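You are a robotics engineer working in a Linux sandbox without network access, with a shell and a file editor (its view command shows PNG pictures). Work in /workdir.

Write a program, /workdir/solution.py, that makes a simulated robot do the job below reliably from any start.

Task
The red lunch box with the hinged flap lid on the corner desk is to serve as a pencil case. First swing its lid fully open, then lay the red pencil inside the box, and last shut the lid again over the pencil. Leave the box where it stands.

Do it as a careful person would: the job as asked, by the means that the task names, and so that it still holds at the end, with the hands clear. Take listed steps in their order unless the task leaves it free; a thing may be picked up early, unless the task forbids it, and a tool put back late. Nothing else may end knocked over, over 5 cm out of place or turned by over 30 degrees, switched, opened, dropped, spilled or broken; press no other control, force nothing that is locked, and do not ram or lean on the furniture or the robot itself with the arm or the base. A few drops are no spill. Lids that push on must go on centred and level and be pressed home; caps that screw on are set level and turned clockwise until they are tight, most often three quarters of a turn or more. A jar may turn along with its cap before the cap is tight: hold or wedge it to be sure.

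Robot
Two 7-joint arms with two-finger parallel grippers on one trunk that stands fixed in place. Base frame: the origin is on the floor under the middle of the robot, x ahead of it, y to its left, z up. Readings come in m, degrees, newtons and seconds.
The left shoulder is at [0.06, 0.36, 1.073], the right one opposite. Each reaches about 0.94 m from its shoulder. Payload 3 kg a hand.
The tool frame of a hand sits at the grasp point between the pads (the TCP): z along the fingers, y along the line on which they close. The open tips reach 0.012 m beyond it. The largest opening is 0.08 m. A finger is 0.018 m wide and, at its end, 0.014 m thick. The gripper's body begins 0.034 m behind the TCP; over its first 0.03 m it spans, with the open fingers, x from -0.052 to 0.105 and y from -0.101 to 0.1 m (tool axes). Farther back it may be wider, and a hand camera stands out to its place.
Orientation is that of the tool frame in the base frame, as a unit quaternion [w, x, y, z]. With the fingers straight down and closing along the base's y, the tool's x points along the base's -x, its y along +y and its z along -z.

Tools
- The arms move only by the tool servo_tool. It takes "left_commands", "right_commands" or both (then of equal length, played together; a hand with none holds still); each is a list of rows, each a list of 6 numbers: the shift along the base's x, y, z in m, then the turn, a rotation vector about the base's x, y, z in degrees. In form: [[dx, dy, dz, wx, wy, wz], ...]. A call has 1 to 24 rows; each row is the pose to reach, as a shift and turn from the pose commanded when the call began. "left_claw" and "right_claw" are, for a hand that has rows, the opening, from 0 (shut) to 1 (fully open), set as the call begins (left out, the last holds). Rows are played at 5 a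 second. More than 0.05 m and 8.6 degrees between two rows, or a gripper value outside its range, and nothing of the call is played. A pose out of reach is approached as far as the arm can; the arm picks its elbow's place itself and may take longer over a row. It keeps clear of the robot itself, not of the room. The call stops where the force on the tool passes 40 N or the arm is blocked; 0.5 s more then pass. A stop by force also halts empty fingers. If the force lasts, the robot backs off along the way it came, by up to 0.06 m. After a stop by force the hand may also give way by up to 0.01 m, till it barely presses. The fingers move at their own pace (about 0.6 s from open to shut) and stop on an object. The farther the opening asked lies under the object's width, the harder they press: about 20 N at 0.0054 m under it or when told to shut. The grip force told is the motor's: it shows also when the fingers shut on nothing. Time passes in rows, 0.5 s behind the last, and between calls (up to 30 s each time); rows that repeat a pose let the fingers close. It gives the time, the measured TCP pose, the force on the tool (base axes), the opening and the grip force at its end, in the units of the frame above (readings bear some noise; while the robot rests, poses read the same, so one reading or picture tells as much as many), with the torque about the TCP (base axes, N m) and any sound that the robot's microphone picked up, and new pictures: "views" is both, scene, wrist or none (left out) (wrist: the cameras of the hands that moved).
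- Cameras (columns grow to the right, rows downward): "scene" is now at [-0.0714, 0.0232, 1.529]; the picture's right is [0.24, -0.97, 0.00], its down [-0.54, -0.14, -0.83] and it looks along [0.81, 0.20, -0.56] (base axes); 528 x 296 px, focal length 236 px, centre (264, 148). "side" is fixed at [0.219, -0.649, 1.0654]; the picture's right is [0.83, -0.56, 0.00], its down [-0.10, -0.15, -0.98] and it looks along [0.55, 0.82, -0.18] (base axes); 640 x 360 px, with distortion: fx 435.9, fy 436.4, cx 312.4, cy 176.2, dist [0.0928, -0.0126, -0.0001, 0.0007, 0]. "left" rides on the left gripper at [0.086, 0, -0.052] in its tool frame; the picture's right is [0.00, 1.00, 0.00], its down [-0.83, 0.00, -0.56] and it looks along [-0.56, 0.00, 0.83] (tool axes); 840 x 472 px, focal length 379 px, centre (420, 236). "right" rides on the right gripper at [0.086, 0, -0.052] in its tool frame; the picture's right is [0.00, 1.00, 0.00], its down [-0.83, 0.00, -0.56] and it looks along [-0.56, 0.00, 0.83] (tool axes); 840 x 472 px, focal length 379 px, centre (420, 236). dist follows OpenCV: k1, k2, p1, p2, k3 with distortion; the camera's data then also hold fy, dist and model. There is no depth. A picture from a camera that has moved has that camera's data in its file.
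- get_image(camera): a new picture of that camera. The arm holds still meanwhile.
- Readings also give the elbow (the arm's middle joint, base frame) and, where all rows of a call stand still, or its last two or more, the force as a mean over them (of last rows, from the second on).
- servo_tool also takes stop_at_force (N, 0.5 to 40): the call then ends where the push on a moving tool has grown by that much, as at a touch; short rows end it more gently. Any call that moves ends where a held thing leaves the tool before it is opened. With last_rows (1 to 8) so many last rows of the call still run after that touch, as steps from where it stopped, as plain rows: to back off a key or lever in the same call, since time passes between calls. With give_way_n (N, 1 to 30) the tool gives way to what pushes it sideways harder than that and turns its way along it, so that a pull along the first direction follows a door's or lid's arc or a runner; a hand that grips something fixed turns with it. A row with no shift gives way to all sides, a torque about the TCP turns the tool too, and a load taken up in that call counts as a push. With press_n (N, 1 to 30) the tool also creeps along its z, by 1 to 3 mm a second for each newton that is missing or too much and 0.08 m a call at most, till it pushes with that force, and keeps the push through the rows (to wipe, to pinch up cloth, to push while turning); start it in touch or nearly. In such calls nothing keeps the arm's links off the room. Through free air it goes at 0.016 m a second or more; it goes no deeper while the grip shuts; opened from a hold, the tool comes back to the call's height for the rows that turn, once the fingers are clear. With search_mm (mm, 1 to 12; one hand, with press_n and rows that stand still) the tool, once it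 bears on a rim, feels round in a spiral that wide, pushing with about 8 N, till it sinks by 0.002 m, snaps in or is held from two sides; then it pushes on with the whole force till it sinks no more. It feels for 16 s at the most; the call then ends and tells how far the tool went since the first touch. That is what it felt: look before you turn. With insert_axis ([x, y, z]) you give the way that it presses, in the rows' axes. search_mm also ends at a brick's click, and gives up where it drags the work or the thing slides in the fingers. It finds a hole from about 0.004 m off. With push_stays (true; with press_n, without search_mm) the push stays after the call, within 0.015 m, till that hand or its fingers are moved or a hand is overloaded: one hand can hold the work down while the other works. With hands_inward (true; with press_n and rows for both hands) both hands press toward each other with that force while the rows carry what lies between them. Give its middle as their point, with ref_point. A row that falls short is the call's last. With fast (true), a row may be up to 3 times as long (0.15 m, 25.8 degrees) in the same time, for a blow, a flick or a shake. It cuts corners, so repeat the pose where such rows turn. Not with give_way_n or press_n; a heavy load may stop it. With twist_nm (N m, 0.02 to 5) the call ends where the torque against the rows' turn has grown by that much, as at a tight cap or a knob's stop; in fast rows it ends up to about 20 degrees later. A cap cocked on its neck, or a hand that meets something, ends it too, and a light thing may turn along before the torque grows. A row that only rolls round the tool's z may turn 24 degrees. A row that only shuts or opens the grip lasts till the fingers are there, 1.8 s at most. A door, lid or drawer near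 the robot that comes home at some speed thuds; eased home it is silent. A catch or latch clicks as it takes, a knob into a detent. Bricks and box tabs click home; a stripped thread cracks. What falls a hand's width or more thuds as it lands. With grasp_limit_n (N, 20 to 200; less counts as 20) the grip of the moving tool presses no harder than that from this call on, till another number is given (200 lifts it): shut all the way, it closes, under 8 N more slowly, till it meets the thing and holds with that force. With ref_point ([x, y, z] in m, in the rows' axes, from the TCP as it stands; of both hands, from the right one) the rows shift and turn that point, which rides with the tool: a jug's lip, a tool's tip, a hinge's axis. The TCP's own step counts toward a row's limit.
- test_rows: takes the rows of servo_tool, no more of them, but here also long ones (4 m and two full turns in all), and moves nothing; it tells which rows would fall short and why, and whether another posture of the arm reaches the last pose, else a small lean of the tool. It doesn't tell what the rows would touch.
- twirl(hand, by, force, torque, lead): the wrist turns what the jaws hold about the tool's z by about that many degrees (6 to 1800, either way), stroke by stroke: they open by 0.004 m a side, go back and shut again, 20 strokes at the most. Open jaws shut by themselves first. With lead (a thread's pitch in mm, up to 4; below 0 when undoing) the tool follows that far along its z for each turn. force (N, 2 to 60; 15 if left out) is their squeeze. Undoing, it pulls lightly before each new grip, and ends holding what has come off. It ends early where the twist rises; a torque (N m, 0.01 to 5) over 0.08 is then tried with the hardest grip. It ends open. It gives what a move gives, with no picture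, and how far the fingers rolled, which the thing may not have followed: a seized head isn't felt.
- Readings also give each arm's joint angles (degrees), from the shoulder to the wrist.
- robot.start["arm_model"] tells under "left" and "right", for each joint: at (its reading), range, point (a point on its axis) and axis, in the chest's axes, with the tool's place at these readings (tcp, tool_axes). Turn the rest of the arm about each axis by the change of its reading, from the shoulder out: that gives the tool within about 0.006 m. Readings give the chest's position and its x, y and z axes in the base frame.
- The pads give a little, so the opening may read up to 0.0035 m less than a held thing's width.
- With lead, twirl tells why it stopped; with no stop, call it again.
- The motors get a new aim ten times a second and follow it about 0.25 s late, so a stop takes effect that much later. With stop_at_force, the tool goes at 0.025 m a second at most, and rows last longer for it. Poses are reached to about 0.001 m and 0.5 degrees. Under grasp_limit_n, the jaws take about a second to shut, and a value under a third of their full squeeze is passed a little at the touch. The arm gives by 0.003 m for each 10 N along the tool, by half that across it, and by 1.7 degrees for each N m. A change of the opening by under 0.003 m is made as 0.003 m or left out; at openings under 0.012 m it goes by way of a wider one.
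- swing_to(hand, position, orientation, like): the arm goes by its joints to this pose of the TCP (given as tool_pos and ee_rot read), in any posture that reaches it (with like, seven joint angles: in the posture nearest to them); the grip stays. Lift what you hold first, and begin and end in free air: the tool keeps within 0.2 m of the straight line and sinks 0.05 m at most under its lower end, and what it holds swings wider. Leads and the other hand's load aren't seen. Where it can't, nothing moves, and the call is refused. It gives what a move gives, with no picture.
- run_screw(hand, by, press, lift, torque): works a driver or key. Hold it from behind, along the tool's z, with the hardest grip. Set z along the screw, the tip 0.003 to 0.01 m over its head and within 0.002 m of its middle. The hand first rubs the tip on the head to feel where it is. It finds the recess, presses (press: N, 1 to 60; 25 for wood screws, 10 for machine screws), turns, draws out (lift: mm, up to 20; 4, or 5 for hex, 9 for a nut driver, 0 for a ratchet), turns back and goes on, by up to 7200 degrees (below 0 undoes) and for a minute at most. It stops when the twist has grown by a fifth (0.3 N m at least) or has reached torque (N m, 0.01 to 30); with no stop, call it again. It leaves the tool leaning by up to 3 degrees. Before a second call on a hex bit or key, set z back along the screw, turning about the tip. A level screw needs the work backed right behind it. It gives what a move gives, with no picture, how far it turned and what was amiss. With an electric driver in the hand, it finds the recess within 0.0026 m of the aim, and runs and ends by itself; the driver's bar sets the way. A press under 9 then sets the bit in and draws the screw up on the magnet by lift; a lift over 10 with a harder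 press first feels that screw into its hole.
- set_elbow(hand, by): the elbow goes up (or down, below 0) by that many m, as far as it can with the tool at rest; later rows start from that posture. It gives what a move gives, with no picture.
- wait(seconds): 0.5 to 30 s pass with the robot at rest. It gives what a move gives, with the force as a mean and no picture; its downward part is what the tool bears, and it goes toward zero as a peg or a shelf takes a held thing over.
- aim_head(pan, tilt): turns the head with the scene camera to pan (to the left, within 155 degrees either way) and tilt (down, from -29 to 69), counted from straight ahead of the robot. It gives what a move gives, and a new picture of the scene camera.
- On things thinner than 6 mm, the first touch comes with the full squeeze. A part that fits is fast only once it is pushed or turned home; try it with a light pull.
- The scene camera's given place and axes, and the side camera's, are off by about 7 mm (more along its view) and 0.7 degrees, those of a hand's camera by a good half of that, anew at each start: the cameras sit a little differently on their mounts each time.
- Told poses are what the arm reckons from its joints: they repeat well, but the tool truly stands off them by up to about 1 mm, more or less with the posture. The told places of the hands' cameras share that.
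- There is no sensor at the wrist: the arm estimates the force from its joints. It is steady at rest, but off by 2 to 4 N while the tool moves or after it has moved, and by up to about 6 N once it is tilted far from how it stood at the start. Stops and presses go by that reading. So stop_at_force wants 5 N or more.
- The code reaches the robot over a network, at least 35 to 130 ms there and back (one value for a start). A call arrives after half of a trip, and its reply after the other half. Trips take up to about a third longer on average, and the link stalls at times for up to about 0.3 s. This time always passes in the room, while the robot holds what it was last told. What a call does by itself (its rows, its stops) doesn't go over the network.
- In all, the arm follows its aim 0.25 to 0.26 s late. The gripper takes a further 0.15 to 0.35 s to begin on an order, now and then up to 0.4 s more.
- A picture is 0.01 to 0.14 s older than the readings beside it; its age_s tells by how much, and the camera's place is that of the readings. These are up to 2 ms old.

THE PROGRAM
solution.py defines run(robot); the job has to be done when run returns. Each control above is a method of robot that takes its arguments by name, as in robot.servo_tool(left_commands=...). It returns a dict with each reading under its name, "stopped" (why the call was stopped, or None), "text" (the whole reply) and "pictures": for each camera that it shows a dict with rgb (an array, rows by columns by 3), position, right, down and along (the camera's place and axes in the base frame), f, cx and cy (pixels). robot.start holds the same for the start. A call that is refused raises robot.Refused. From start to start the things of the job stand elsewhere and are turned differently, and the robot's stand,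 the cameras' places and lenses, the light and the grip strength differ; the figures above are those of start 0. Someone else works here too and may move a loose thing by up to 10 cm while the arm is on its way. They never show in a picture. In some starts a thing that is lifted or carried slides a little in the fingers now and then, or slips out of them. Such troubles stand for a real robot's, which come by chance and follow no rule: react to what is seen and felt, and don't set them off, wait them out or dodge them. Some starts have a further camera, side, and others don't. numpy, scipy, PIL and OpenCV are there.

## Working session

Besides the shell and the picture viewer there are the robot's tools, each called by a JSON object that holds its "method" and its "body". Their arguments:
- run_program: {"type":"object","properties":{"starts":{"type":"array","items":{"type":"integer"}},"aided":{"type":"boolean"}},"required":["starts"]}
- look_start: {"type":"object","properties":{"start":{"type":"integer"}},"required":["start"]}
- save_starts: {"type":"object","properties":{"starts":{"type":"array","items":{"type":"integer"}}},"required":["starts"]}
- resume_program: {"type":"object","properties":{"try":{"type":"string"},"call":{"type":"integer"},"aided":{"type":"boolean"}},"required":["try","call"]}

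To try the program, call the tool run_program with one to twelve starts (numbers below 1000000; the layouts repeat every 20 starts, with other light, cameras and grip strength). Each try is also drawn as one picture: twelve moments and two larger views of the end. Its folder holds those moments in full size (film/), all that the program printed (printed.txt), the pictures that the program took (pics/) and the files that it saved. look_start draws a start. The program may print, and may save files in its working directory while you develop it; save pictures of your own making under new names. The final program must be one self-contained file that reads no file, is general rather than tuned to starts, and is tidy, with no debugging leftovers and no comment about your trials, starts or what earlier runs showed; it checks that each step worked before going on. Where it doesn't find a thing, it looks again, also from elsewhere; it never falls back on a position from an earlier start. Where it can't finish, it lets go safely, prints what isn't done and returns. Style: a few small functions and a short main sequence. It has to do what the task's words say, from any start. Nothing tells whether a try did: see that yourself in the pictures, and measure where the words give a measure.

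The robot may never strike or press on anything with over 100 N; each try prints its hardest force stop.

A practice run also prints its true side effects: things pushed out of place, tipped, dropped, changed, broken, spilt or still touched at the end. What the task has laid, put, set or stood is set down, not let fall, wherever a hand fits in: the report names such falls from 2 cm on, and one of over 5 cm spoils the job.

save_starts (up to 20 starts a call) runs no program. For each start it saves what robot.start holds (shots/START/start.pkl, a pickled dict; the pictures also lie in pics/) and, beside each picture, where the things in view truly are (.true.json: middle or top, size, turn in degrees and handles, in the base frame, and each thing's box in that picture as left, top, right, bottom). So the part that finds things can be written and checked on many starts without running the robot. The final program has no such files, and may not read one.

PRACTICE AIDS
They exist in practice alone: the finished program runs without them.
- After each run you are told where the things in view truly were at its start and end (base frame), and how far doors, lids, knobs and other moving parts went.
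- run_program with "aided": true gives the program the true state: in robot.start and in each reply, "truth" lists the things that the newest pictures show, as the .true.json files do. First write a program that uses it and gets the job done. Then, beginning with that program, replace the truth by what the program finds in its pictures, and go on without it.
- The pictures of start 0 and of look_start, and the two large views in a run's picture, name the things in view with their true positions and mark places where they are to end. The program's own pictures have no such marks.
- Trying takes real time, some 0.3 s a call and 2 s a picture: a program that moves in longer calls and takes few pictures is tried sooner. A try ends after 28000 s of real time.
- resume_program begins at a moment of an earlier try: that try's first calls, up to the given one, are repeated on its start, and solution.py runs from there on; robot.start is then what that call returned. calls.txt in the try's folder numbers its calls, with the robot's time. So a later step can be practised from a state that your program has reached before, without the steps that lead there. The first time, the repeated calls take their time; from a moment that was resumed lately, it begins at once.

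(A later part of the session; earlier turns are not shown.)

```bash
cd /workdir; ls; ls src dev | head -80; wc -l src/*.py; cat src/a_geo.py src/b_arm.py
```

```text
__pycache__
dev
pics
runs
shots
solution.py
src
start0
dev:
build.sh
c1.py
cam.py
diag.py
e1.py
e10.py
e11.py
e12.py
e13.py
e14.py
e15.py
e16.py
e17.py
e18.py
e19.py
e2.py
e20.py
e21.py
e22.py
e23.py
e24.py
e25.py
e26.py
e27.py
e28.py
e29.py
e3.py
e30.py
e31.py
e32.py
e33.py
e34.py
e35.py
e36.py
e37.py
e38.py
e39.py
e4.py
e40.py
e41.py
e42.py
e43.py
e5.py
e6.py
e7.py
e8.py
e9.py
kin.py
last.sh
lib0.py
logs.sh
m.jpg
mont.py
scenes.png
sides.jpg
summ.py
t.py
t2.py
t3.py
tab.py
tab2.py

src:
a_geo.py
b_arm.py
c_routes.py
d_see.py
e_move.py
f_job.py
z_dev.py
   84 src/a_geo.py
  104 src/b_arm.py
   70 src/c_routes.py
   49 src/d_see.py
   76 src/e_move.py
  122 src/f_job.py
   17 src/z_dev.py
  522 total
"""Open the red lunch box, lay the red pencil in it and shut it again."""
from collections import namedtuple
from itertools import product

import cv2
import numpy as np
from scipy.optimize import least_squares
from scipy.spatial.transform import Rotation

UP = np.array([0., 0., 1.])
DESK = .73
HINGE_Z, HINGE_BACK = .775, .071      # height of the hinge; how far it lies behind the box's middle
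HALF_LONG, HALF_WIDE, CORNER = .105, .069, .03
LID_THICK, LID_OPEN = .03, 105
PENCIL_LONG = .142


class Failed(Exception):
    """A step that could not be done."""


# ---------------------------------------------------------------- geometry

def unit(v):
    return np.asarray(v, float) / np.linalg.norm(v)


def turn(axis, degrees):
    return Rotation.from_rotvec(unit(axis) * degrees, degrees=True).as_matrix()


def frame(z, x):
    """Tool axes with the fingers along z and the camera on the side of x."""
    z = unit(z)
    x = unit(x - z * np.dot(x, z))
    return np.column_stack([x, np.cross(z, x), z])


def lean(toward, degrees):
    """Turn that tips the top of an upright thing toward a level direction."""
    return turn(np.cross(UP, toward), degrees)


def block_distance(points, half, corner=0.):
    """Distance of points from a block about the origin whose upright edges are rounded."""
    d = abs(points) - half + [corner, corner, 0]
    side = np.linalg.norm(np.maximum(d[..., :2], 0), axis=-1) + np.minimum(d[..., :2].max(-1), 0) - corner
    return np.hypot(np.maximum(side, 0), np.maximum(d[..., 2], 0)) + np.minimum(np.maximum(side, d[..., 2]), 0)


def rod_distance(points, a, b):
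    along = np.clip((points - a) @ (b - a) / np.dot(b - a, b - a), 0, 1)
    return np.linalg.norm(points - a - along[..., None] * (b - a), axis=-1)


class Box:
    """Where the box stands: front points from the hinge to the lip, side along the hinge."""

    def __init__(self, x, y, heading):
        self.pose = np.array([x, y, heading])
        self.front = np.array([np.cos(heading), np.sin(heading), 0])
        self.side = np.cross(UP, self.front)
        self.middle = np.array([x, y, DESK])
        self.hinge = np.array([x, y, HINGE_Z]) - HINGE_BACK * self.front

    def lid_axes(self, angle):
        """Columns: from the hinge to the lip, along the hinge, out of the lid's top."""
        return lean(-self.front, angle) @ np.column_stack([self.front, self.side, UP])

    def distance(self, points, angle):
        base = (points - self.middle - .022 * UP) @ self.lid_axes(0)
        lid = (points - self.hinge) @ self.lid_axes(angle) - [HINGE_BACK, 0, LID_THICK / 2]
        return np.minimum(block_distance(base, np.array([HALF_WIDE, HALF_LONG, .022]), CORNER),
                          block_distance(lid, np.array([HALF_WIDE, HALF_LONG, LID_THICK / 2]), CORNER))


def room_distance(points, corner):
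    """Distance from the desk top and the furniture around it, which is placed from the desk's near left corner."""
    p = points - corner
    monitor = block_distance(p - [.49, -.12, .53], np.array([.355, .12, .22]))
    mug = rod_distance(p, np.array([.35, -.36, 0]), np.array([.35, -.36, .06])) - .075
    fleece = rod_distance(p, np.array([.06, -.77, -.03]), np.array([.5, -1.17, .2])) - .04
    chair = rod_distance(p, np.array([.28, -1.04, .15]), np.array([.56, -1.2, .22])) - .09
    return np.minimum.reduce([p[..., 2], monitor, mug, fleece, chair])


# ---------------------------------------------------------------- arms

# Balls (x, y, z, radius in the tool frame) that fill the palm, the camera and the wrist.
HAND = np.array([[0, y, z, r] for y in (-.08, -.04, 0, .04, .08) for z, r in ((-.056, .02), (-.08, .025))]
                + [[-.036, 0, -.064, .02], [.096, 0, -.066, .02], [.055, 0, -.085, .012],
                   [0, -.065, -.125, .028], [0, .065, -.125, .028]]
                + [[0, 0, z, .048] for z in (-.14, -.19, -.245)])
FINGERS = np.array([[0, y, -.006, .02] for y in (-.045, 0, .045)])
RADII = np.r_[[.085] * 4, [.07] * 4, [.06] * 2, HAND[:, 3], FINGERS[:, 3]]
BERTH = RADII + .015 * (np.arange(len(RADII)) < 10)    # the links keep wider of the other arm than the hand does
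WRIST_REACH = .719

Pose = namedtuple('Pose', 'p R')
Route = namedtuple('Route', 'poses angles cost note')    # angles: of the lid, pose by pose
Plan = namedtuple('Plan', 'score arm way route postures')    # way: through free air to the route


class Arm:
    """One arm: its kinematics for many postures at once, its readings and its commanded pose."""

    def __init__(self, start, side):
        model, chest = start['arm_model'][side], np.array(start['chest position'])
        self.side = side
        self.zero, self.axes = np.array(model['at']), np.array(model['axis'])
        self.low, self.high = np.array(model['range']).T
        self.points = chest + model['point']
        self.tool = Pose(chest + model['tcp'], np.array(model['tool_axes']).T)
        self.read(start)
        self.aim = self.pose

    def read(self, reply):
        rotation = Rotation.from_quat(np.roll(reply[self.side + '_ee_rot'], -1))
        self.pose = Pose(np.array(reply[self.side + '_tool_pos']), rotation.as_matrix())
        self.force = np.array(reply[self.side + '_contact_force'])
        self.width = reply[self.side + '_gripper_width']
        self.joints = np.array(reply[self.side + '_joint angles'])

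    def forward(self, q):
        R, shift = np.tile(np.eye(3), (len(q), 1, 1)), np.zeros((len(q), 3))
        points, axes = [], []
        for point, axis, angles in zip(self.points, self.axes, (q - self.zero).T):
            points.append(R @ point + shift)
            axes.append(R @ axis)
            R = R @ Rotation.from_rotvec(np.outer(angles, axis), degrees=True).as_matrix()
            shift = points[-1] - R @ point
        return np.stack(points, 1), np.stack(axes, 1), Pose(R @ self.tool.p + shift, R @ self.tool.R)

    def inverse(self, q, goal, rounds):
        """Postures that reach the goals with the least motion from q, and how far they miss."""
        for _ in range(rounds):
            points, axes, tool = self.forward(q)
            twist = Rotation.from_matrix(goal.R @ tool.R.transpose(0, 2, 1)).as_rotvec()
            miss = np.hstack([goal.p - tool.p, .2 * twist])
            J = np.concatenate([np.cross(axes, tool.p[:, None] - points), .2 * axes], 2)
            step = np.degrees(J @ np.linalg.solve(J.transpose(0, 2, 1) @ J + 1e-4 * np.eye(6), miss[..., None]))
            q = np.clip(q + step[..., 0] / np.maximum(1, abs(step).max(1) / 25), self.low, self.high)
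        return q, np.linalg.norm(miss, axis=1)

    def balls(self, q):
        """Middles of the balls that fill the arm; their sizes are RADII."""
        points, axes, tool = self.forward(q)
        shoulder, elbow, wrist = points[:, 1], points[:, 3], points[:, 5]
        links = [shoulder + (elbow - shoulder) * s for s in (0, .33, .67, 1)]
        links += [elbow + (wrist - elbow) * s for s in (.25, .5, .75, 1)]
        links += [wrist + axes[:, 5] * s for s in (-.055, .055)]
        hand = tool.p[:, None] + np.vstack([HAND, FINGERS])[:, :3] @ tool.R.transpose(0, 2, 1)
        return np.concatenate([np.stack(links, 1), hand], 1)

    def leeway(self, q, box, angle, place, other, free):
        """Room left in each posture, in m; the hand may come close only where it is not to stay free."""
        balls = self.balls(q)
        body = slice(None if free else -len(FINGERS))
        reach = WRIST_REACH - np.linalg.norm(balls[:, 7] - balls[:, 0], axis=1)
        joint = np.minimum(q - self.low, self.high - q).min(1)
        pillar = rod_distance(balls[:, 6:], self.points[0] - .4 * UP, self.points[0]) - RADII[6:] - .12
        folded = np.linalg.norm(balls[:, 10:, None] - balls[:, None, 2:6], axis=3) - RADII[10:, None] - RADII[2:6]
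        apart = np.linalg.norm(balls[:, body, None] - other, axis=3) - BERTH[body, None] - BERTH
        room = (room_distance(balls, place) - RADII)[:, body]
        near = (box.distance(balls, angle) - RADII)[:, body]
        return np.minimum.reduce([2 * reach, joint / 500, pillar.min(1), folded.min((1, 2)) + .02, apart.min((1, 2)),
                                  room.min(1), near.min(1) + (-.005 if free else .015)])

    def plan(self, routes, box, place, other, start=None, handover=False):
        """The route, and the way to it, that leaves the most room; other: the other arm's balls."""
        start = self.joints if start is None else start
        seeds = [self.zero + [swivel, 0, -swivel, 0, 0, 0, roll] for swivel in (-60, 0, 60) for roll in (-170, -60, 50)]
        seeds = np.array([start] + seeds)
        chosen = np.repeat(np.arange(len(routes)), len(seeds))
        goals = [Pose(*(np.array(part)[chosen] for part in zip(*poses))) for poses in zip(*(r.poses for r in routes))]
        end, miss = self.inverse(np.tile(seeds, (len(routes), 1)), goals[0], 20)
        cost = np.array([r.cost for r in routes])[chosen] + abs(end - start).sum(1) * 1e-5
        way = [self.forward(start + (end - start) * s)[2] for s in np.linspace(0, 1, 13)[1:-1]]
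        angles = [routes[0].angles[0]] * len(way) + list(routes[0].angles)
        q, postures, score = np.tile(start, (len(end), 1)), [], np.where(miss < .001, .03, -1.)
        for i, (goal, angle) in enumerate(zip(way + goals, angles)):
            q, miss = self.inverse(q, goal, 4)
            postures.append(q)
            leeway = self.leeway(q, box, angle, place, other + 9 * (handover and i > len(way) + 2), free=i <= len(way))
            score = np.minimum(score, leeway - 5 * miss)
        best = np.argmax(score - cost)
        return Plan((score - cost)[best], self, [Pose(g.p[best], g.R[best]) for g in way], routes[chosen[best]],
                    [q[best] for q in postures[len(way):]])
```

```bash
cd /workdir; cat src/c_routes.py src/e_move.py src/f_job.py src/z_dev.py
```

```text
# ---------------------------------------------------------------- routes of the hands

HANDOVER = 28    # lid angle at which the second hand takes the lid over


def hook_pose(box, end, pitch, flip, follow, angle=0):
    """Jaws round the lip, the pad nearer to the given end just under it; pitch leans the hand outward."""
    R = lean(box.front, pitch) @ lean(end, 12) @ frame(-UP, flip * box.front)
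    ledge = box.hinge + box.lid_axes(angle) @ [.1415, 0, .0064] - .0033 * end
    R = lean(-box.front, min(angle, 6) + follow * max(angle - 6, 0)) @ R
    return Pose(ledge - R @ [-.009 * flip, 0, -.005], R)


def hook_route(box, end, pitch, flip, follow):
    p, R = hook_pose(box, end, pitch, flip, follow)
    angles = (6, 14, 22, HANDOVER)
    poses = [Pose(p + .02 * box.front + .08 * UP, R), Pose(p + .015 * box.front, R), Pose(p, R)]
    poses += [hook_pose(box, end, pitch, flip, follow, angle) for angle in angles]
    return Route(poses, (0, 0, 0) + angles, abs(pitch - 8) * 6e-4 + (1 - follow) * .004, (pitch, flip, follow))


def brace_route(box, end, outward, spin, backward):
    """An edge of the shut fingers' tip comes against the end of the box, slantwise across the rim of its base."""
    camera = end * np.sin(np.radians(spin)) - box.front * np.cos(np.radians(spin))
    R = lean(-box.front, backward) @ lean(end, outward) @ frame(-UP, camera)
    corner = min((R @ [x, y, .012] for x in (-.009, .009) for y in (-.014, .014)), key=(end + .1 * UP).dot)
    p = box.hinge + .106 * box.front + .104 * end - .005 * UP - corner
    poses = [Pose(p + .07 * end + .06 * UP, R), Pose(p + .02 * end, R), Pose(p, R)]
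    return Route(poses, (0, 0, 0), abs(backward - 10) * 1e-4, (outward, spin, backward))


def brace_routes(box, end):
    slants = (36, 15), (38, 30), (40, 45), (46, 20), (48, 40)
    return [brace_route(box, end, *slant, backward) for slant in slants for backward in (0, 10, 20)]


def fork_pose(box, end, angle, radius, bearing, dip, slack, out=0.):
    """Open jaws astride the lid's end: bearing turns them toward the lip, dip out of the lid's plane.

    The lower finger lies at the given radius from the hinge, by slack under the rim.
    """
    radial, _, normal = box.lid_axes(angle).T
    away = end * np.cos(np.radians(bearing)) + radial * np.sin(np.radians(bearing))
    z = -away * np.cos(np.radians(dip)) - normal * np.sin(np.radians(dip))
    skew = np.radians(max(0, 55 - angle))
    R = frame(z, (radial - away * np.dot(radial, away)) * np.cos(skew) + normal * np.sin(skew))
    across = R[:, 1] * np.sign(R[:, 1] @ normal)
    finger = box.hinge + radius * radial + (HALF_LONG - CORNER) * end + .012 * away - slack * normal
    return Pose(finger + .04 * across - out * z, R)


def fork_route(box, end, first, last, low, high):
    """Carries the lid from one angle to the other; low and high: fork_pose's shape at the two extremes."""
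    def pose(angle, out=0.):
        share = max(0, (angle - HANDOVER) / (LID_OPEN - HANDOVER))
        return fork_pose(box, end, angle, *(np.array(low) * (1 - share) + np.array(high) * share), out)
    angles = np.linspace(first, last, 10)
    poses = [pose(first, .07), pose(first, .04)] + [pose(angle) for angle in angles] + [pose(last, .05)]
    cost = (abs(low[2]) + abs(high[2])) * 2e-4 + (.1 - low[0]) * .05
    return Route(poses, np.r_[first, first, angles, last], cost, (low, high))


def fork_routes(box, end, first, last):
    lows = [(.1, bearing, dip, .012 + dip * 3e-4) for bearing in (0, 20, 35) for dip in (0, 15)]
    lows += [(.08, 0, dip, .012 + dip * 3e-4) for dip in (0, 15) if first < last]
    highs = [(.105, bearing, dip, .03) for bearing in (15, 40, 65) for dip in (-18, 0, 18)]
    highs += [(.07, 5, dip, .03) for dip in (-18, 0)]
    return [fork_route(box, end, first, last, low, high) for low, high in product(lows, highs)]


# ---------------------------------------------------------------- moving

def twist(a, b):
    return Rotation.from_matrix(b.R @ a.R.T).as_rotvec(degrees=True)


def between(a, b, share):
    return Pose(a.p + (b.p - a.p) * share, Rotation.from_rotvec(twist(a, b) * share, degrees=True).as_matrix() @ a.R)


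def shifted(pose, shift):
    return Pose(pose.p + shift, pose.R)


class Rig:
    """The robot with its two arms, and the place of the desk."""

    def __init__(self, robot):
        self.robot = robot
        self.arms = Arm(robot.start, 'left'), Arm(robot.start, 'right')
        self.corner = None
        self.reply = robot.start

    def other(self, arm):
        return self.arms[arm is self.arms[0]]

    def read(self, reply):
        self.reply = reply
        for arm in self.arms:
            arm.read(reply)
        return reply

    def look(self, camera):
        return self.robot.get_image(camera=camera)['pictures'][camera]

    def move(self, paths, step=.03, claw=None, **options):
        """Leads each arm through its poses; False where a force or the arm's reach ended the move."""
        rows = {arm: [arm.aim] for arm in paths}
        for goals in zip(*paths.values()):
            legs = [(rows[arm][-1], goal) for arm, goal in zip(paths, goals)]
            span = max(max(np.linalg.norm(b.p - a.p), np.linalg.norm(twist(a, b)) * .004) for a, b in legs)
            count = int(span / step) + 1
            for arm, (a, b) in zip(paths, legs):
                rows[arm] += [between(a, b, (i + 1) / count) for i in range(count)]
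        for first in range(1, len(rows[arm]), 24):
            for arm in paths:
                part = rows[arm][first:first + 24]
                options[arm.side + '_commands'] = [[*(pose.p - arm.aim.p), *twist(arm.aim, pose)] for pose in part]
                if claw is not None:
                    options[arm.side + '_claw'] = min(claw / .08, 1)
                arm.aim = part[-1]
            reply = self.read(self.robot.servo_tool(**options))
            if reply['stopped'] or 'out of reach' in reply['text']:
                log('   !!', reply['stopped'], [l for l in reply['text'].split('\n') if 'reach' in l])  #DEV
                for arm in self.arms if reply['stopped'] else paths:
                    arm.aim = arm.pose
                return False
        return True

    def lead(self, arm, poses, **options):
        if not self.move({arm: poses}, **options):
            raise Failed(f'the {arm.side} hand was stopped on its way')

    def grip(self, arm, width, **options):
        self.move({arm: [arm.aim] * 4}, claw=width, **options)

    def plan(self, arm, routes, box, other_joints=None, start=None, handover=False):
        other = self.other(arm)
        balls = other.balls((other.joints if other_joints is None else other_joints)[None])[0]
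        return arm.plan(routes, box, self.corner, balls, start, handover)

    def set_out(self, plan, **options):
        """Goes through free air to the first pose of a plan."""
        self.lead(plan.arm, plan.way + plan.route.poses[:1], **options)


# ---------------------------------------------------------------- the job

def park(rig, arm, box, angle):
    side = np.sign(arm.points[0, 1])
    routes = [Route([Pose(np.array([x, side * y, 1.02]), frame(-UP, turn(UP, yaw) @ [-1, 0, 0]))], [angle], 0, None)
              for x, y in ((.36, .36), (.33, .22)) for yaw in (0, 90)]
    plan = rig.plan(arm, routes, box)
    log('park', arm.side, round(plan.score, 3))  #DEV
    rig.set_out(plan)


def plan_opening(rig, box):
    """Which hand lifts the lip, and at which end the other one holds the box and takes the lid over."""
    choices = []
    for arm, end, flip, pitches in product(rig.arms, (box.side, -box.side), (1, -1), ((-8, 0, 8),)):
        if end[0] < .75 and end[1] * np.sign(arm.points[0, 1]) < .55:
            routes = [hook_route(box, end, pitch, flip, follow) for pitch in pitches for follow in (1, .5, 0)]
            hook = rig.plan(arm, routes, box)
            if hook.score > -.03:
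                brace = rig.plan(rig.other(arm), brace_routes(box, end), box, hook.postures[2])
                choices.append((min(hook.score + .01, brace.score) + .002 * flip, end, hook, brace))
    return max(choices, key=lambda choice: choice[0])


def free_catch(rig, box, end, hook, brace, squeeze):
    """Clamps the box between the hooked hand and the other one and lifts the lip till its pull gives."""
    lifter, holder = hook.arm, brace.arm
    rig.lead(holder, brace.route.poses[1:2], step=.02)
    rig.move({holder: brace.route.poses[2:3]}, step=.005)
    rest, level = holder.force.copy(), lifter.force[2]
    inward = .33 * box.front - end

    def strain(push, sink, angle):
        goals = {lifter: [shifted(hook_pose(box, end, *hook.route.note, angle), -.4 * push * inward)],
                 holder: [shifted(brace.route.poses[2], .6 * push * inward - .004 * end - sink * UP)]}
        any(rig.move(goals, step=.002) for _ in range(3))
        B = np.array([box.front, end, UP])  #DEV
        log(f'  {push:.3f} {sink:.3f} {angle}', 'H', np.round(B @ (holder.force - rest)), 'L', np.round(B @ lifter.force), round(level - lifter.force[2], 1), lifter.width, state(rig))  #DEV
        return holder.force - rest

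    push = sink = 0
    load = np.zeros(3)
    while load @ end < squeeze - 4 and lifter.width > .052 and push < .05:
        push += np.clip((squeeze - load @ end) / 1200, .003, .008)
        load = strain(push, 0, 0)
    pulls = [0]
    for angle in (0, 0, 1.5, 3, 4, 5, 6, 7, 8, 9):
        push += np.clip((squeeze - load @ end) / 1500, -.002, .002)
        sink += np.clip((.65 * squeeze - load[2]) / 2000, 0, .004 if angle == 0 else .0006)
        load = strain(push, sink, angle)
        pulls.append(level - lifter.force[2])
        freed = angle >= 4 and pulls[-1] < max(4, max(pulls) - 6)
        if freed or lifter.width < .052:
            break
    strain(0, .002, angle * freed)
    rig.lead(holder, brace.route.poses[1::-1])
    return freed


def swing(rig, arm, poses):
    rig.lead(arm, poses, step=.015)


def open_lid(rig, box):
    score, end, hook, brace = plan_opening(rig, box)
    lifter, holder = hook.arm, brace.arm
    log('plan', lifter.side, np.round(end, 2), round(hook.score, 3), hook.route.note, round(brace.score, 3), brace.route.note)  #DEV
    rig.set_out(hook, claw=.08)
    rig.lead(lifter, hook.route.poses[1:2], step=.02)
    rig.lead(lifter, hook.route.poses[2:3], step=.004)
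    rig.grip(lifter, .05, grasp_limit_n=200)
    rig.set_out(brace, claw=0)
    any(free_catch(rig, box, end, hook, brace, squeeze) for squeeze in (22, 27))
    rig.lead(holder, [shifted(holder.aim, .06 * UP)])
    if thing(rig, 'lunch box lid')['now'] < 1.5: raise Failed('catch')
    swing(rig, lifter, hook.route.poses[4:])
    log('up', lifter.width, state(rig))  #DEV
    box = true_box(rig)
    fork = rig.plan(holder, fork_routes(box, end, HANDOVER, LID_OPEN), box, handover=True)
    log('fork', round(fork.score, 3), fork.route.note)  #DEV
    rig.set_out(fork, claw=.08)
    swing(rig, holder, fork.route.poses[1:3])
    log('in', state(rig))  #DEV
    rig.grip(lifter, .08)
    log('let go', state(rig))  #DEV
    if thing(rig, 'lunch box lid')['now'] < 10: raise Failed('handover')
    away = shifted(lifter.aim, .025 * box.front)
    rig.lead(lifter, [away], step=.01)
    rig.lead(lifter, [shifted(away, .02 * box.front + .05 * UP)])
    park(rig, lifter, box, HANDOVER)
    log('parked', state(rig))  #DEV
    for pose in fork.route.poses[3:]:
        swing(rig, holder, [pose])
        log('    sw', state(rig))  #DEV
    park(rig, holder, box, LID_OPEN)


def shut_lid(rig, box):
    fork = max((rig.plan(arm, [route for end in (box.side, -box.side) for route in fork_routes(box, end, LID_OPEN, 15)], box)
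                for arm in rig.arms), key=lambda plan: plan.score)
    log('shut', fork.arm.side, round(fork.score, 3), fork.route.note)  #DEV
    rig.set_out(fork, claw=.08)
    for pose in fork.route.poses[1:]:
        swing(rig, fork.arm, [pose])
        log('    sw', state(rig))  #DEV
    park(rig, fork.arm, box, 0)


def run(robot):
    rig = Rig(robot)
    box = true_box(rig)
    rig.corner = find_desk_corner(robot.start['pictures']['scene'], box.middle)
    try:
        for arm in rig.arms:
            park(rig, arm, box, 0)
        open_lid(rig, box)
        shut_lid(rig, true_box(rig))
    except Failed as failure:
        log('FAILED', failure)
    log('end', state(rig))


def log(*a):
    print(*a, file=open('log.txt', 'a'))
    if isinstance(a[0], str) and a[0] in ('FAILED', 'end'): print(*a)
def thing(rig, name):
    return next((t for t in rig.reply.get('truth', []) if t['name'] == name), None)
def state(rig):
    l, b = thing(rig, 'lunch box lid'), thing(rig, 'lunch box')
    snd = [x[:60] for x in rig.reply.get('text', '').split('\n') if 'click' in x or 'thud' in x]
    return (l and (l['now'], l['pivot']), b and (b['yaw'], b.get('tilt', '>15')), *snd)
def true_box(rig):
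    l = thing(rig, 'lunch box lid'); ax = np.array(l['axis']); n = unit(np.cross(UP, ax) * [1, 1, 0])
    b = thing(rig, 'lunch box')
    if l['now'] < 60: n = unit((np.array(l['handles'][0]) - l['pivot']) * [1, 1, 0])
    return Box(*(np.array(l['pivot']) + HINGE_BACK * n)[:2], np.arctan2(n[1], n[0]))
np.set_printoptions(suppress=True, linewidth=200)
```

```bash
cd /workdir; cat dev/e43.py; cat src/d_see.py; cat dev/build.sh dev/logs.sh
```

```text
def run(robot):
    rig = Rig(robot); box = true_box(rig)
    rig.corner = find_desk_corner(robot.start['pictures']['scene'], box.middle)
    for arm in rig.arms: park(rig, arm, box, 0)
    box = true_box(rig)
    score, end, hook, brace = plan_opening(rig, box)
    lifter, holder = hook.arm, brace.arm; B = np.array([box.front, end, UP])
    log('plan', lifter.side, np.round(end, 2), round(hook.score, 3), hook.route.note, round(brace.score, 3), brace.route.note)
    rig.set_out(hook, claw=.08)
    rig.lead(lifter, hook.route.poses[1:2], step=.02)
    rig.lead(lifter, hook.route.poses[2:3], step=.004)
    rig.grip(lifter, .05, grasp_limit_n=200)
    log('grip', lifter.width, rig.reply[lifter.side + '_finger_force'], state(rig))
    rig.set_out(brace, claw=0)
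    rig.lead(holder, brace.route.poses[1:2], step=.02)
    h0, l0 = holder.force.copy(), lifter.force.copy(); t0 = np.array(rig.reply[lifter.side + '_wrist_torque'])
    rig.move({holder: brace.route.poses[2:3]}, step=.004)
    seat, spot = hook.route.poses[2], brace.route.poses[2]
    push, rise, roll, axis = np.zeros(3), 0, 0, np.cross(UP, end)
    for k, H in enumerate((7, 13, 18, 22, 25, 27, 29, 30, 30, 30, 30, 30, 30)):
        load = (holder.force - h0 - (lifter.force - l0) * [1, 1, 0]) * [.5, .5, 1]
        push += np.clip((H * (end - .3 * box.front + .7 * UP) - load) * 5e-4, -.004, .004)
        rise += np.clip(.0015 + .0004 * k - (lifter.pose.p - seat.p)[2], -.002, .003)
        roll -= twist(seat, lifter.pose) @ axis
        goals = {holder: [shifted(spot, -push)], lifter: [Pose(seat.p + push * [1, 1, 0] + rise * UP, turn(axis, roll) @ seat.R)]}
        any(rig.move(goals, step=.0012) for _ in range(3))
        t = np.array(rig.reply[lifter.side + '_wrist_torque']) - t0
        log(H, 'H', np.round(B @ (holder.force - h0)), np.round(B @ (holder.pose.p - spot.p) * 1e3), 'L', np.round(B @ (lifter.force - l0)), np.round(B @ t, 1), np.round(B @ (lifter.pose.p - seat.p) * 1e3), round(roll, 1), lifter.width, state(rig)[0][0], state(rig)[1])
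        if thing(rig, 'lunch box lid')['now'] > 1.5 or lifter.width < .052: break
    rig.move({holder: [spot], lifter: [hook_pose(box, end, *hook.route.note, 3)]}, step=.003)
    rig.move({holder: brace.route.poses[1::-1]}); rig.grip(lifter, .08); rig.move({lifter: hook.route.poses[1::-1]})
    log('end', state(rig))


# ---------------------------------------------------------------- seeing

def camera_axes(view):
    return np.column_stack([view['right'], view['down'], view['along']])


def project(view, points):
    local = (points - view['position']) @ camera_axes(view)
    return local[..., :2] / np.maximum(local[..., 2:], 1e-3) * view['f'] + [view['cx'], view['cy']]


def sample(image, pixels):
    pixels = pixels.astype(np.float32)
    return cv2.remap(image, pixels[..., 0], pixels[..., 1], cv2.INTER_LINEAR)


def top_view(view, middle, half, height, cell):
    """The picture laid onto a level square, and the place of each of its cells."""
    steps = np.arange(-half, half, cell)
    x, y = np.meshgrid(middle[0] + steps, middle[1] + steps, indexing='ij')
    places = np.dstack([x, y, np.full_like(x, height)])
    return sample(view['rgb'], project(view, places)), places


def tinted(rgb, low, high, saturation):
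    """Mask of the pixels whose hue lies between low and high degrees, red being 0."""
    hue, strength, value = cv2.split(cv2.cvtColor(rgb.astype(np.float32) / 255, cv2.COLOR_RGB2HSV))
    hue = (hue + 180) % 360 - 180
    return ((low < hue) & (hue < high) & (strength > saturation) & (value > .15)).astype(np.uint8)


def patches(mask, opening=1):
    mask = cv2.morphologyEx(mask, cv2.MORPH_OPEN, np.ones((opening, opening), np.uint8))
    count, labels = cv2.connectedComponents(mask)
    return [labels == i for i in range(1, count)]


def find_desk_corner(view, middle):
    """The near left corner of the wooden top on which the box stands."""
    rgb, places = top_view(view, middle, .9, DESK, .005)
    around = np.linalg.norm(places - middle, axis=2) < .25
    top = max(patches(tinted(rgb, 22, 46, .3), 5), key=lambda patch: (patch & around).sum(), default=None)
    if top is None:
        return None
    points = places[top & (places[..., 0] < middle[0])]
    left = np.percentile(points[:, 1], 99.5)
    return np.array([points[points[:, 1] > left - .015, 0].min(), left, DESK])
#!/bin/bash
cd /workdir; cat src/[a-z]_*.py > solution.py; python3 -m py_compile solution.py
#!/bin/bash
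cd /workdir; for d in $(ls -d runs/* | tail -${1:-1}); do echo "== $d"; grep -E -- "${2:-.}" $d/log.txt | cut -c1-${3:-190}; done
```

```bash
cd /workdir; bash dev/logs.sh 5 . 170 | cut -c1-175
```

```text
== runs/058_start11
park left 0.018
park right 0.018
plan right [-0.99 -0.11  0.  ] 0.01 (8, 1, 1) 0.005 (38, 30, 20)
grip 0.0607 21.2 ((-0.0, [0.668, -0.048, 0.775]), (6.0, 0))
7 H [-3.  8.  3.] [ 1.  0. -1.] L [ 2. -7. -2.] [ 0.3 -0.  -0.3] [ 1.  1. -0.] -0.5 0.0597 0.0 (6.0, 0)
13 H [-6. 15.  8.] [ 3. -0. -2.] L [  5. -15.  -7.] [ 0.9 -0.1 -0.2] [2. 2. 1.] -1.4 0.0598 0.1 (6.0, 1)
18 H [-6. 17. 10.] [ 3. -0. -2.] L [  6. -17.  -8.] [ 0.9 -0.1 -0.2] [3. 3. 2.] -2.1 0.0598 0.1 (6.0, 1)
22 H [-7. 22. 13.] [ 4. -1. -4.] L [  7. -22. -10.] [ 1.1 -0.1 -0.3] [3. 4. 2.] -2.8 0.0614 0.1 (6.0, 1)
25 H [-9. 26. 19.] [ 4. -1. -5.] L [  7. -25. -12.] [ 1.   0.  -0.4] [3. 5. 3.] -2.5 0.0615 0.1 (6.0, 1)
27 H [-9. 29. 17.] [ 5. -1. -5.] L [  8. -25. -13.] [ 0.7  0.1 -0.5] [4. 5. 3.] -2.4 0.0615 0.1 (6.0, 1)
   !! stopped in row 2 (left hand): the force on the tool passed its limit at 40 N (the readings are from after the stop); the commanded pose is now the measured one []
   !! stopped in row 17 (left hand): the force on the tool passed its limit at 41 N (the readings are from after the stop); the commanded pose is now the measured one []
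   !! stopped in row 16 (left hand): the force on the tool passed its limit at 40 N (the readings are from after the stop); the commanded pose is now the measured one []
29 H [-2.  8.  1.] [ 6.  1. -4.] L [ 2. -8. -6.] [0.3 0.2 0. ] [6. 3. 5.] -2.3 0.0597 0.0 (4.0, 3)
   !! stopped in row 15 (left hand): the force on the tool passed its limit at 40 N (the readings are from after the stop); the commanded pose is now the measured one []
   !! stopped in row 16 (left hand): the force on the tool passed its limit at 44 N (the readings are from after the stop); the commanded pose is now the measured one []
   !! stopped in row 15 (left hand): the force on the tool passed its limit at 40 N (the readings are from after the stop); the commanded pose is now the measured one []
30 H [-2.  6.  1.] [ 9.  1. -5.] L [ 2. -5. -4.] [ 0.1 -0.  -0.2] [8. 4. 6.] -3.1 0.0598 0.0 (4.0, 3)
   !! stopped in row 15 (left hand): the force on the tool passed its limit at 43 N (the readings are from after the stop); the commanded pose is now the measured one []
   !! stopped in row 14 (left hand): the force on the tool passed its limit at 41 N (the readings are from after the stop); the commanded pose is now the measured one []
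   !! stopped in row 15 (left hand): the force on the tool passed its limit at 44 N (the readings are from after the stop); the commanded pose is now the measured one []
30 H [-2.  6.  2.] [10. -1. -7.] L [-0. -7. -5.] [ 0.3  0.4 -0.4] [8. 2. 7.] -3.6 0.0598 0.0 (4.0, 3)
   !! stopped in row 14 (left hand): the force on the tool passed its limit at 44 N (the readings are from after the stop); the commanded pose is now the measured one []
   !! stopped in row 15 (left hand): the force on the tool passed its limit at 45 N (the readings are from after the stop); the commanded pose is now the measured one []
   !! stopped in row 13 (left hand): the force on the tool passed its limit at 41 N (the readings are from after the stop); the commanded pose is now the measured one []
30 H [-2.  7.  1.] [11. -1. -9.] L [ 0. -7. -6.] [ 0.1  0.2 -0.4] [10.  3.  7.] -4.1 0.06 0.0 (3.0, 3)
   !! stopped in row 14 (left hand): the force on the tool passed its limit at 40 N (the readings are from after the stop); the commanded pose is now the measured one []
   !! stopped in row 13 (left hand): the force on the tool passed its limit at 40 N (the readings are from after the stop); the commanded pose is now the measured one []
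   !! stopped in row 15 (left hand): the force on the tool passed its limit at 40 N (the readings are from after the stop); the commanded pose is now the measured one []
30 H [-2.  5.  1.] [ 13.  -1. -12.] L [ 1. -6. -4.] [-0.   0.2 -0.1] [12.  3.  7.] -4.6 0.0597 0.0 (3.0, 3)
   !! stopped in row 13 (left hand): the force on the tool passed its limit at 40 N (the readings are from after the stop); the commanded pose is now the measured one []
   !! stopped in row 15 (left hand): the force on the tool passed its limit at 41 N (the readings are from after the stop); the commanded pose is now the measured one []
   !! stopped in row 16 (left hand): the force on the tool passed its limit at 41 N (the readings are from after the stop); the commanded pose is now the measured one []
30 H [-1.  2. -0.] [ 16.  -5. -14.] L [ 0. -1. -4.] [-0.1  0.  -0.2] [12.  7.  6.] -5.3 0.0598 0.0 (-1.0, 3)
   !! stopped in row 15 (left hand): the force on the tool passed its limit at 40 N (the readings are from after the stop); the commanded pose is now the measured one []
   !! stopped in row 16 (left hand): the force on the tool passed its limit at 41 N (the readings are from after the stop); the commanded pose is now the measured one []
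   !! stopped in row 16 (left hand): the force on the tool passed its limit at 40 N (the readings are from after the stop); the commanded pose is now the measured one []
30 H [-1.  1.  0.] [ 17. -11. -16.] L [ 1. -2. -4.] [-0.2 -0.  -0.1] [12.  8.  6.] -5.1 0.0602 0.0 (-3.0, 3)
end ((-0.0, [0.665, -0.068, 0.775]), (4.0, 0))
== runs/058_start13
park left 0.018
park right 0.018
plan right [-0.98  0.18 -0.  ] 0.01 (8, 1, 1) 0.009 (36, 15, 20)
grip 0.0587 31.5 ((-0.0, [0.784, -0.088, 0.776]), (-11.0, 1))
7 H [-3.  8.  3.] [ 1. -0. -1.] L [ 1. -8. -1.] [ 0.4  0.  -0.3] [ 1. -0.  0.] -0.8 0.0581 0.0 (-11.0, 1)
13 H [-6. 15.  8.] [ 2. -1. -1.] L [  3. -16.  -6.] [ 0.9  0.1 -0.4] [2. 0. 0.] -1.9 0.0582 0.1 (-12.0, 1)
18 H [-6. 17. 11.] [ 3. -1. -2.] L [  4. -18.  -9.] [ 1.   0.4 -0.2] [2. 0. 0.] -2.7 0.0584 0.1 (-12.0, 1)
22 H [-10.  24.  16.] [ 4. -2. -2.] L [  7. -23. -15.] [ 1.2  0.4 -0.2] [4. 1. 2.] -2.6 0.0584 0.1 (-12.0, 2)
25 H [-9. 24. 16.] [ 4. -2. -2.] L [  7. -24. -15.] [ 1.3  0.5 -0.2] [4. 2. 2.] -2.9 0.0584 0.2 (-12.0, 2)
27 H [-9. 28. 20.] [ 4. -3. -2.] L [  8. -27. -17.] [ 1.5  0.3 -0.4] [5. 2. 3.] -3.4 0.0586 0.2 (-12.0, 2)
29 H [-10.  30.  20.] [ 5. -3. -2.] L [  7. -29. -17.] [ 1.5  0.5 -0.6] [5. 3. 4.] -3.8 0.059 0.3 (-13.0, 2)
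30 H [-10.  29.  21.] [ 5. -3. -2.] L [  8. -29. -17.] [ 1.5  0.4 -0.6] [5. 2. 5.] -3.8 0.059 0.3 (-12.0, 2)
30 H [-10.  30.  21.] [ 5. -3. -3.] L [  7. -30. -17.] [ 1.5  0.3 -0.4] [5. 3. 5.] -3.8 0.0592 0.3 (-12.0, 2)
30 H [-10.  30.  20.] [ 5. -3. -3.] L [  7. -30. -17.] [ 1.5  0.3 -0.4] [5. 3. 5.] -4.0 0.0592 0.3 (-12.0, 2)
30 H [-11.  31.  22.] [ 6. -4. -4.] L [  9. -31. -18.] [ 1.6  0.3 -0.5] [5. 3. 6.] -4.0 0.0595 0.5 (-12.0, 2)
30 H [-8. 28. 20.] [ 5. -3. -4.] L [  7. -29. -18.] [ 1.6  0.5 -0.5] [5. 3. 5.] -4.3 0.0597 0.5 (-12.0, 2)
30 H [-10.  30.  20.] [ 6. -4. -4.] L [  9. -29. -17.] [ 2.   0.4 -0.3] [5. 3. 7.] -3.8 0.0597 0.5 (-12.0, 3)
end ((-0.0, [0.774, -0.095, 0.775]), (-10.0, 0))
== runs/058_start15
park left 0.018
park right 0.017
plan right [-0.33  0.94  0.  ] 0.001 (0, 1, 1) 0.011 (38, 30, 10)
grip 0.0585 31.6 ((-0.0, [0.638, -0.168, 0.777]), (111.0, 1))
7 H [-5.  6.  2.] [ 0. -2. -2.] L [ 4. -5. -4.] [-0.8 -0.2 -0.1] [-1. -2.  0.] -0.7 0.0581 0.0 (111.0, 1)
13 H [-7. 11.  6.] [ 1. -3. -3.] L [  4. -11.  -6.] [-1.2 -0.1 -0. ] [-1. -2. -0.] -1.9 0.0581 0.0 (111.0, 1)
18 H [-9. 19. 10.] [ 2. -5. -5.] L [  7. -18. -11.] [-1.4 -0.1  0.1] [-1. -2. -0.] -2.5 0.0582 0.1 (110.0, 1)
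22 H [-9. 21. 14.] [ 1. -5. -5.] L [  8. -21. -15.] [-1.6 -0.2  0. ] [-1. -2. -0.] -3.3 0.0583 0.1 (111.0, 1)
25 H [-10.  25.  18.] [ 1. -6. -5.] L [  9. -23. -18.] [-1.7 -0.3 -0. ] [-1. -2.  2.] -3.6 0.0584 0.2 (111.0, 1)
   !! stopped in row 3 (left hand): the force on the tool passed its limit at 40 N (the readings are from after the stop); the commanded pose is now the measured one []
27 H [-6. 31. 11.] [  2.  -5. -10.] L [  2. -29.  -3.] [-2.2 -0.2  0.7] [ 2. -1. 14.] -4.3 0.0578 6.8 (113.0, 0)
end ((2.6, [0.635, -0.165, 0.775]), (113.0, 0))
== runs/058_start4
park left 0.017
park right 0.018
plan right [-0.23  0.97 -0.  ] 0.011 (8, 1, 1) 0.015 (36, 15, 0)
grip 0.0597 34.6 ((-0.0, [0.858, -0.175, 0.776]), (-77.0, 1))
7 H [-3.  6.  2.] [-1.  1. -0.] L [ 1. -3. -1.] [ 0.5  0.2 -0. ] [-1. -1.  1.] -1.2 0.0581 -0.0 (-78.0, 2)
13 H [-2. 12.  5.] [-2. -1. -3.] L [ -1. -10.  -5.] [ 0.7  0.2 -0. ] [-1. -1. -1.] -2.0 0.0581 0.0 (-78.0, 1)
18 H [-6. 16.  7.] [-2. -2. -4.] L [  2. -15.  -8.] [ 0.8  0.2 -0.1] [-1. -1. -1.] -2.4 0.0585 0.1 (-78.0, 1)
22 H [-5. 21. 12.] [-3. -3. -5.] L [  3. -18. -13.] [ 1.1  0.3 -0.4] [-1. -1. -1.] -2.8 0.0585 0.1 (-79.0, 1)
25 H [-7. 26. 16.] [-4. -5. -5.] L [  6. -23. -14.] [ 1.2  0.2 -0.2] [-2. -0. -0.] -3.4 0.0585 0.1 (-79.0, 1)
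27 H [-7. 28. 19.] [-4. -5. -5.] L [  7. -25. -17.] [ 1.4  0.4 -0.2] [-2. -0.  1.] -3.5 0.0585 0.4 (-79.0, 1)
29 H [-9. 28. 18.] [-4. -5. -5.] L [  7. -26. -19.] [ 1.6  0.5 -0.2] [-3. -0.  3.] -4.1 0.0593 0.5 (-79.0, 2)
30 H [-9. 31. 20.] [-4. -6. -6.] L [  7. -28. -20.] [ 1.7  0.5 -0.2] [-3.  0.  4.] -4.2 0.0597 0.6 (-79.0, 2)
30 H [-10.  31.  20.] [-4. -6. -6.] L [ 10. -28. -19.] [ 1.6  0.5 -0.1] [-4.  0.  4.] -4.4 0.0597 0.6 (-79.0, 2)
30 H [-8. 31. 20.] [-4. -6. -7.] L [  8. -29. -20.] [ 1.6  0.5 -0.2] [-4.  0.  5.] -4.5 0.0597 0.7 (-79.0, 2)
30 H [-8. 31. 20.] [-4. -6. -7.] L [  8. -28. -20.] [ 1.6  0.5 -0.2] [-4.  0.  5.] -4.7 0.0597 0.7 (-79.0, 2)
30 H [-11.  30.  19.] [-4. -6. -8.] L [  9. -28. -20.] [ 1.7  0.6 -0.2] [-4.  0.  6.] -4.9 0.06 0.7 (-79.0, 2)
30 H [-9. 31. 19.] [ -3.  -7. -10.] L [  7. -29. -21.] [ 1.8  0.8 -0.3] [-4.  1.  7.] -4.7 0.06 0.8 (-79.0, 3)
end ((-0.0, [0.848, -0.169, 0.775]), (-77.0, 0))
== runs/058_start6
park left 0.018
park right 0.018
plan left [-0.25 -0.97  0.  ] 0.011 (8, 1, 1) 0.005 (36, 15, 0)
grip 0.0595 39.6 ((-0.0, [0.707, -0.131, 0.776]), (-104.0, 1))
7 H [-2.  6.  2.] [-0. -0. -1.] L [ 3. -6.  0.] [-0.4  0.1 -0. ] [-0. -0.  0.] -0.7 0.0588 -0.0 (-104.0, 1)
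13 H [-5. 11.  7.] [-1. -1. -3.] L [  4. -12.  -5.] [-0.9  0.1  0. ] [-1. -0. -1.] -2.1 0.0588 0.0 (-104.0, 0)
18 H [-4. 15. 12.] [-2. -3. -5.] L [  2. -14. -11.] [-1.2 -0.1  0.3] [-1. -1. -2.] -3.4 0.0588 0.1 (-103.0, 0)
22 H [-8. 20. 14.] [-2. -4. -5.] L [  6. -20. -14.] [-1.  -0.1  0.1] [-1. -0. -1.] -3.7 0.0588 0.1 (-103.0, 0)
25 H [-7. 23. 16.] [-3. -5. -5.] L [  5. -22. -18.] [-1.1 -0.1  0.3] [-2. -0. -1.] -4.2 0.0588 0.1 (-103.0, 0)
27 H [-9. 25. 17.] [-3. -5. -6.] L [  8. -28. -19.] [-1.3 -0.2  0.2] [-2. -0.  1.] -4.4 0.0588 0.1 (-103.0, 1)
29 H [-8. 28. 19.] [-3. -6. -7.] L [  5. -27. -21.] [-1.5 -0.2  0.2] [-2.  0.  3.] -4.8 0.059 0.8 (-102.0, 1)
30 H [-9. 29. 20.] [-4. -6. -7.] L [  8. -30. -22.] [-1.7 -0.3  0.2] [-3.  1.  4.] -4.9 0.059 0.9 (-102.0, 1)
30 H [-10.  29.  20.] [-3. -7. -8.] L [  9. -31. -21.] [-1.7 -0.5  0.2] [-3.  0.  4.] -5.5 0.059 1.1 (-102.0, 1)
30 H [-9. 29. 16.] [ -3.  -7. -10.] L [  7. -31. -19.] [-1.5 -0.7  0.3] [-3.  1.  6.] -5.5 0.0593 2.1 (-102.0, 1)
end ((2.6, [0.706, -0.137, 0.775]), (-105.0, 0))
```

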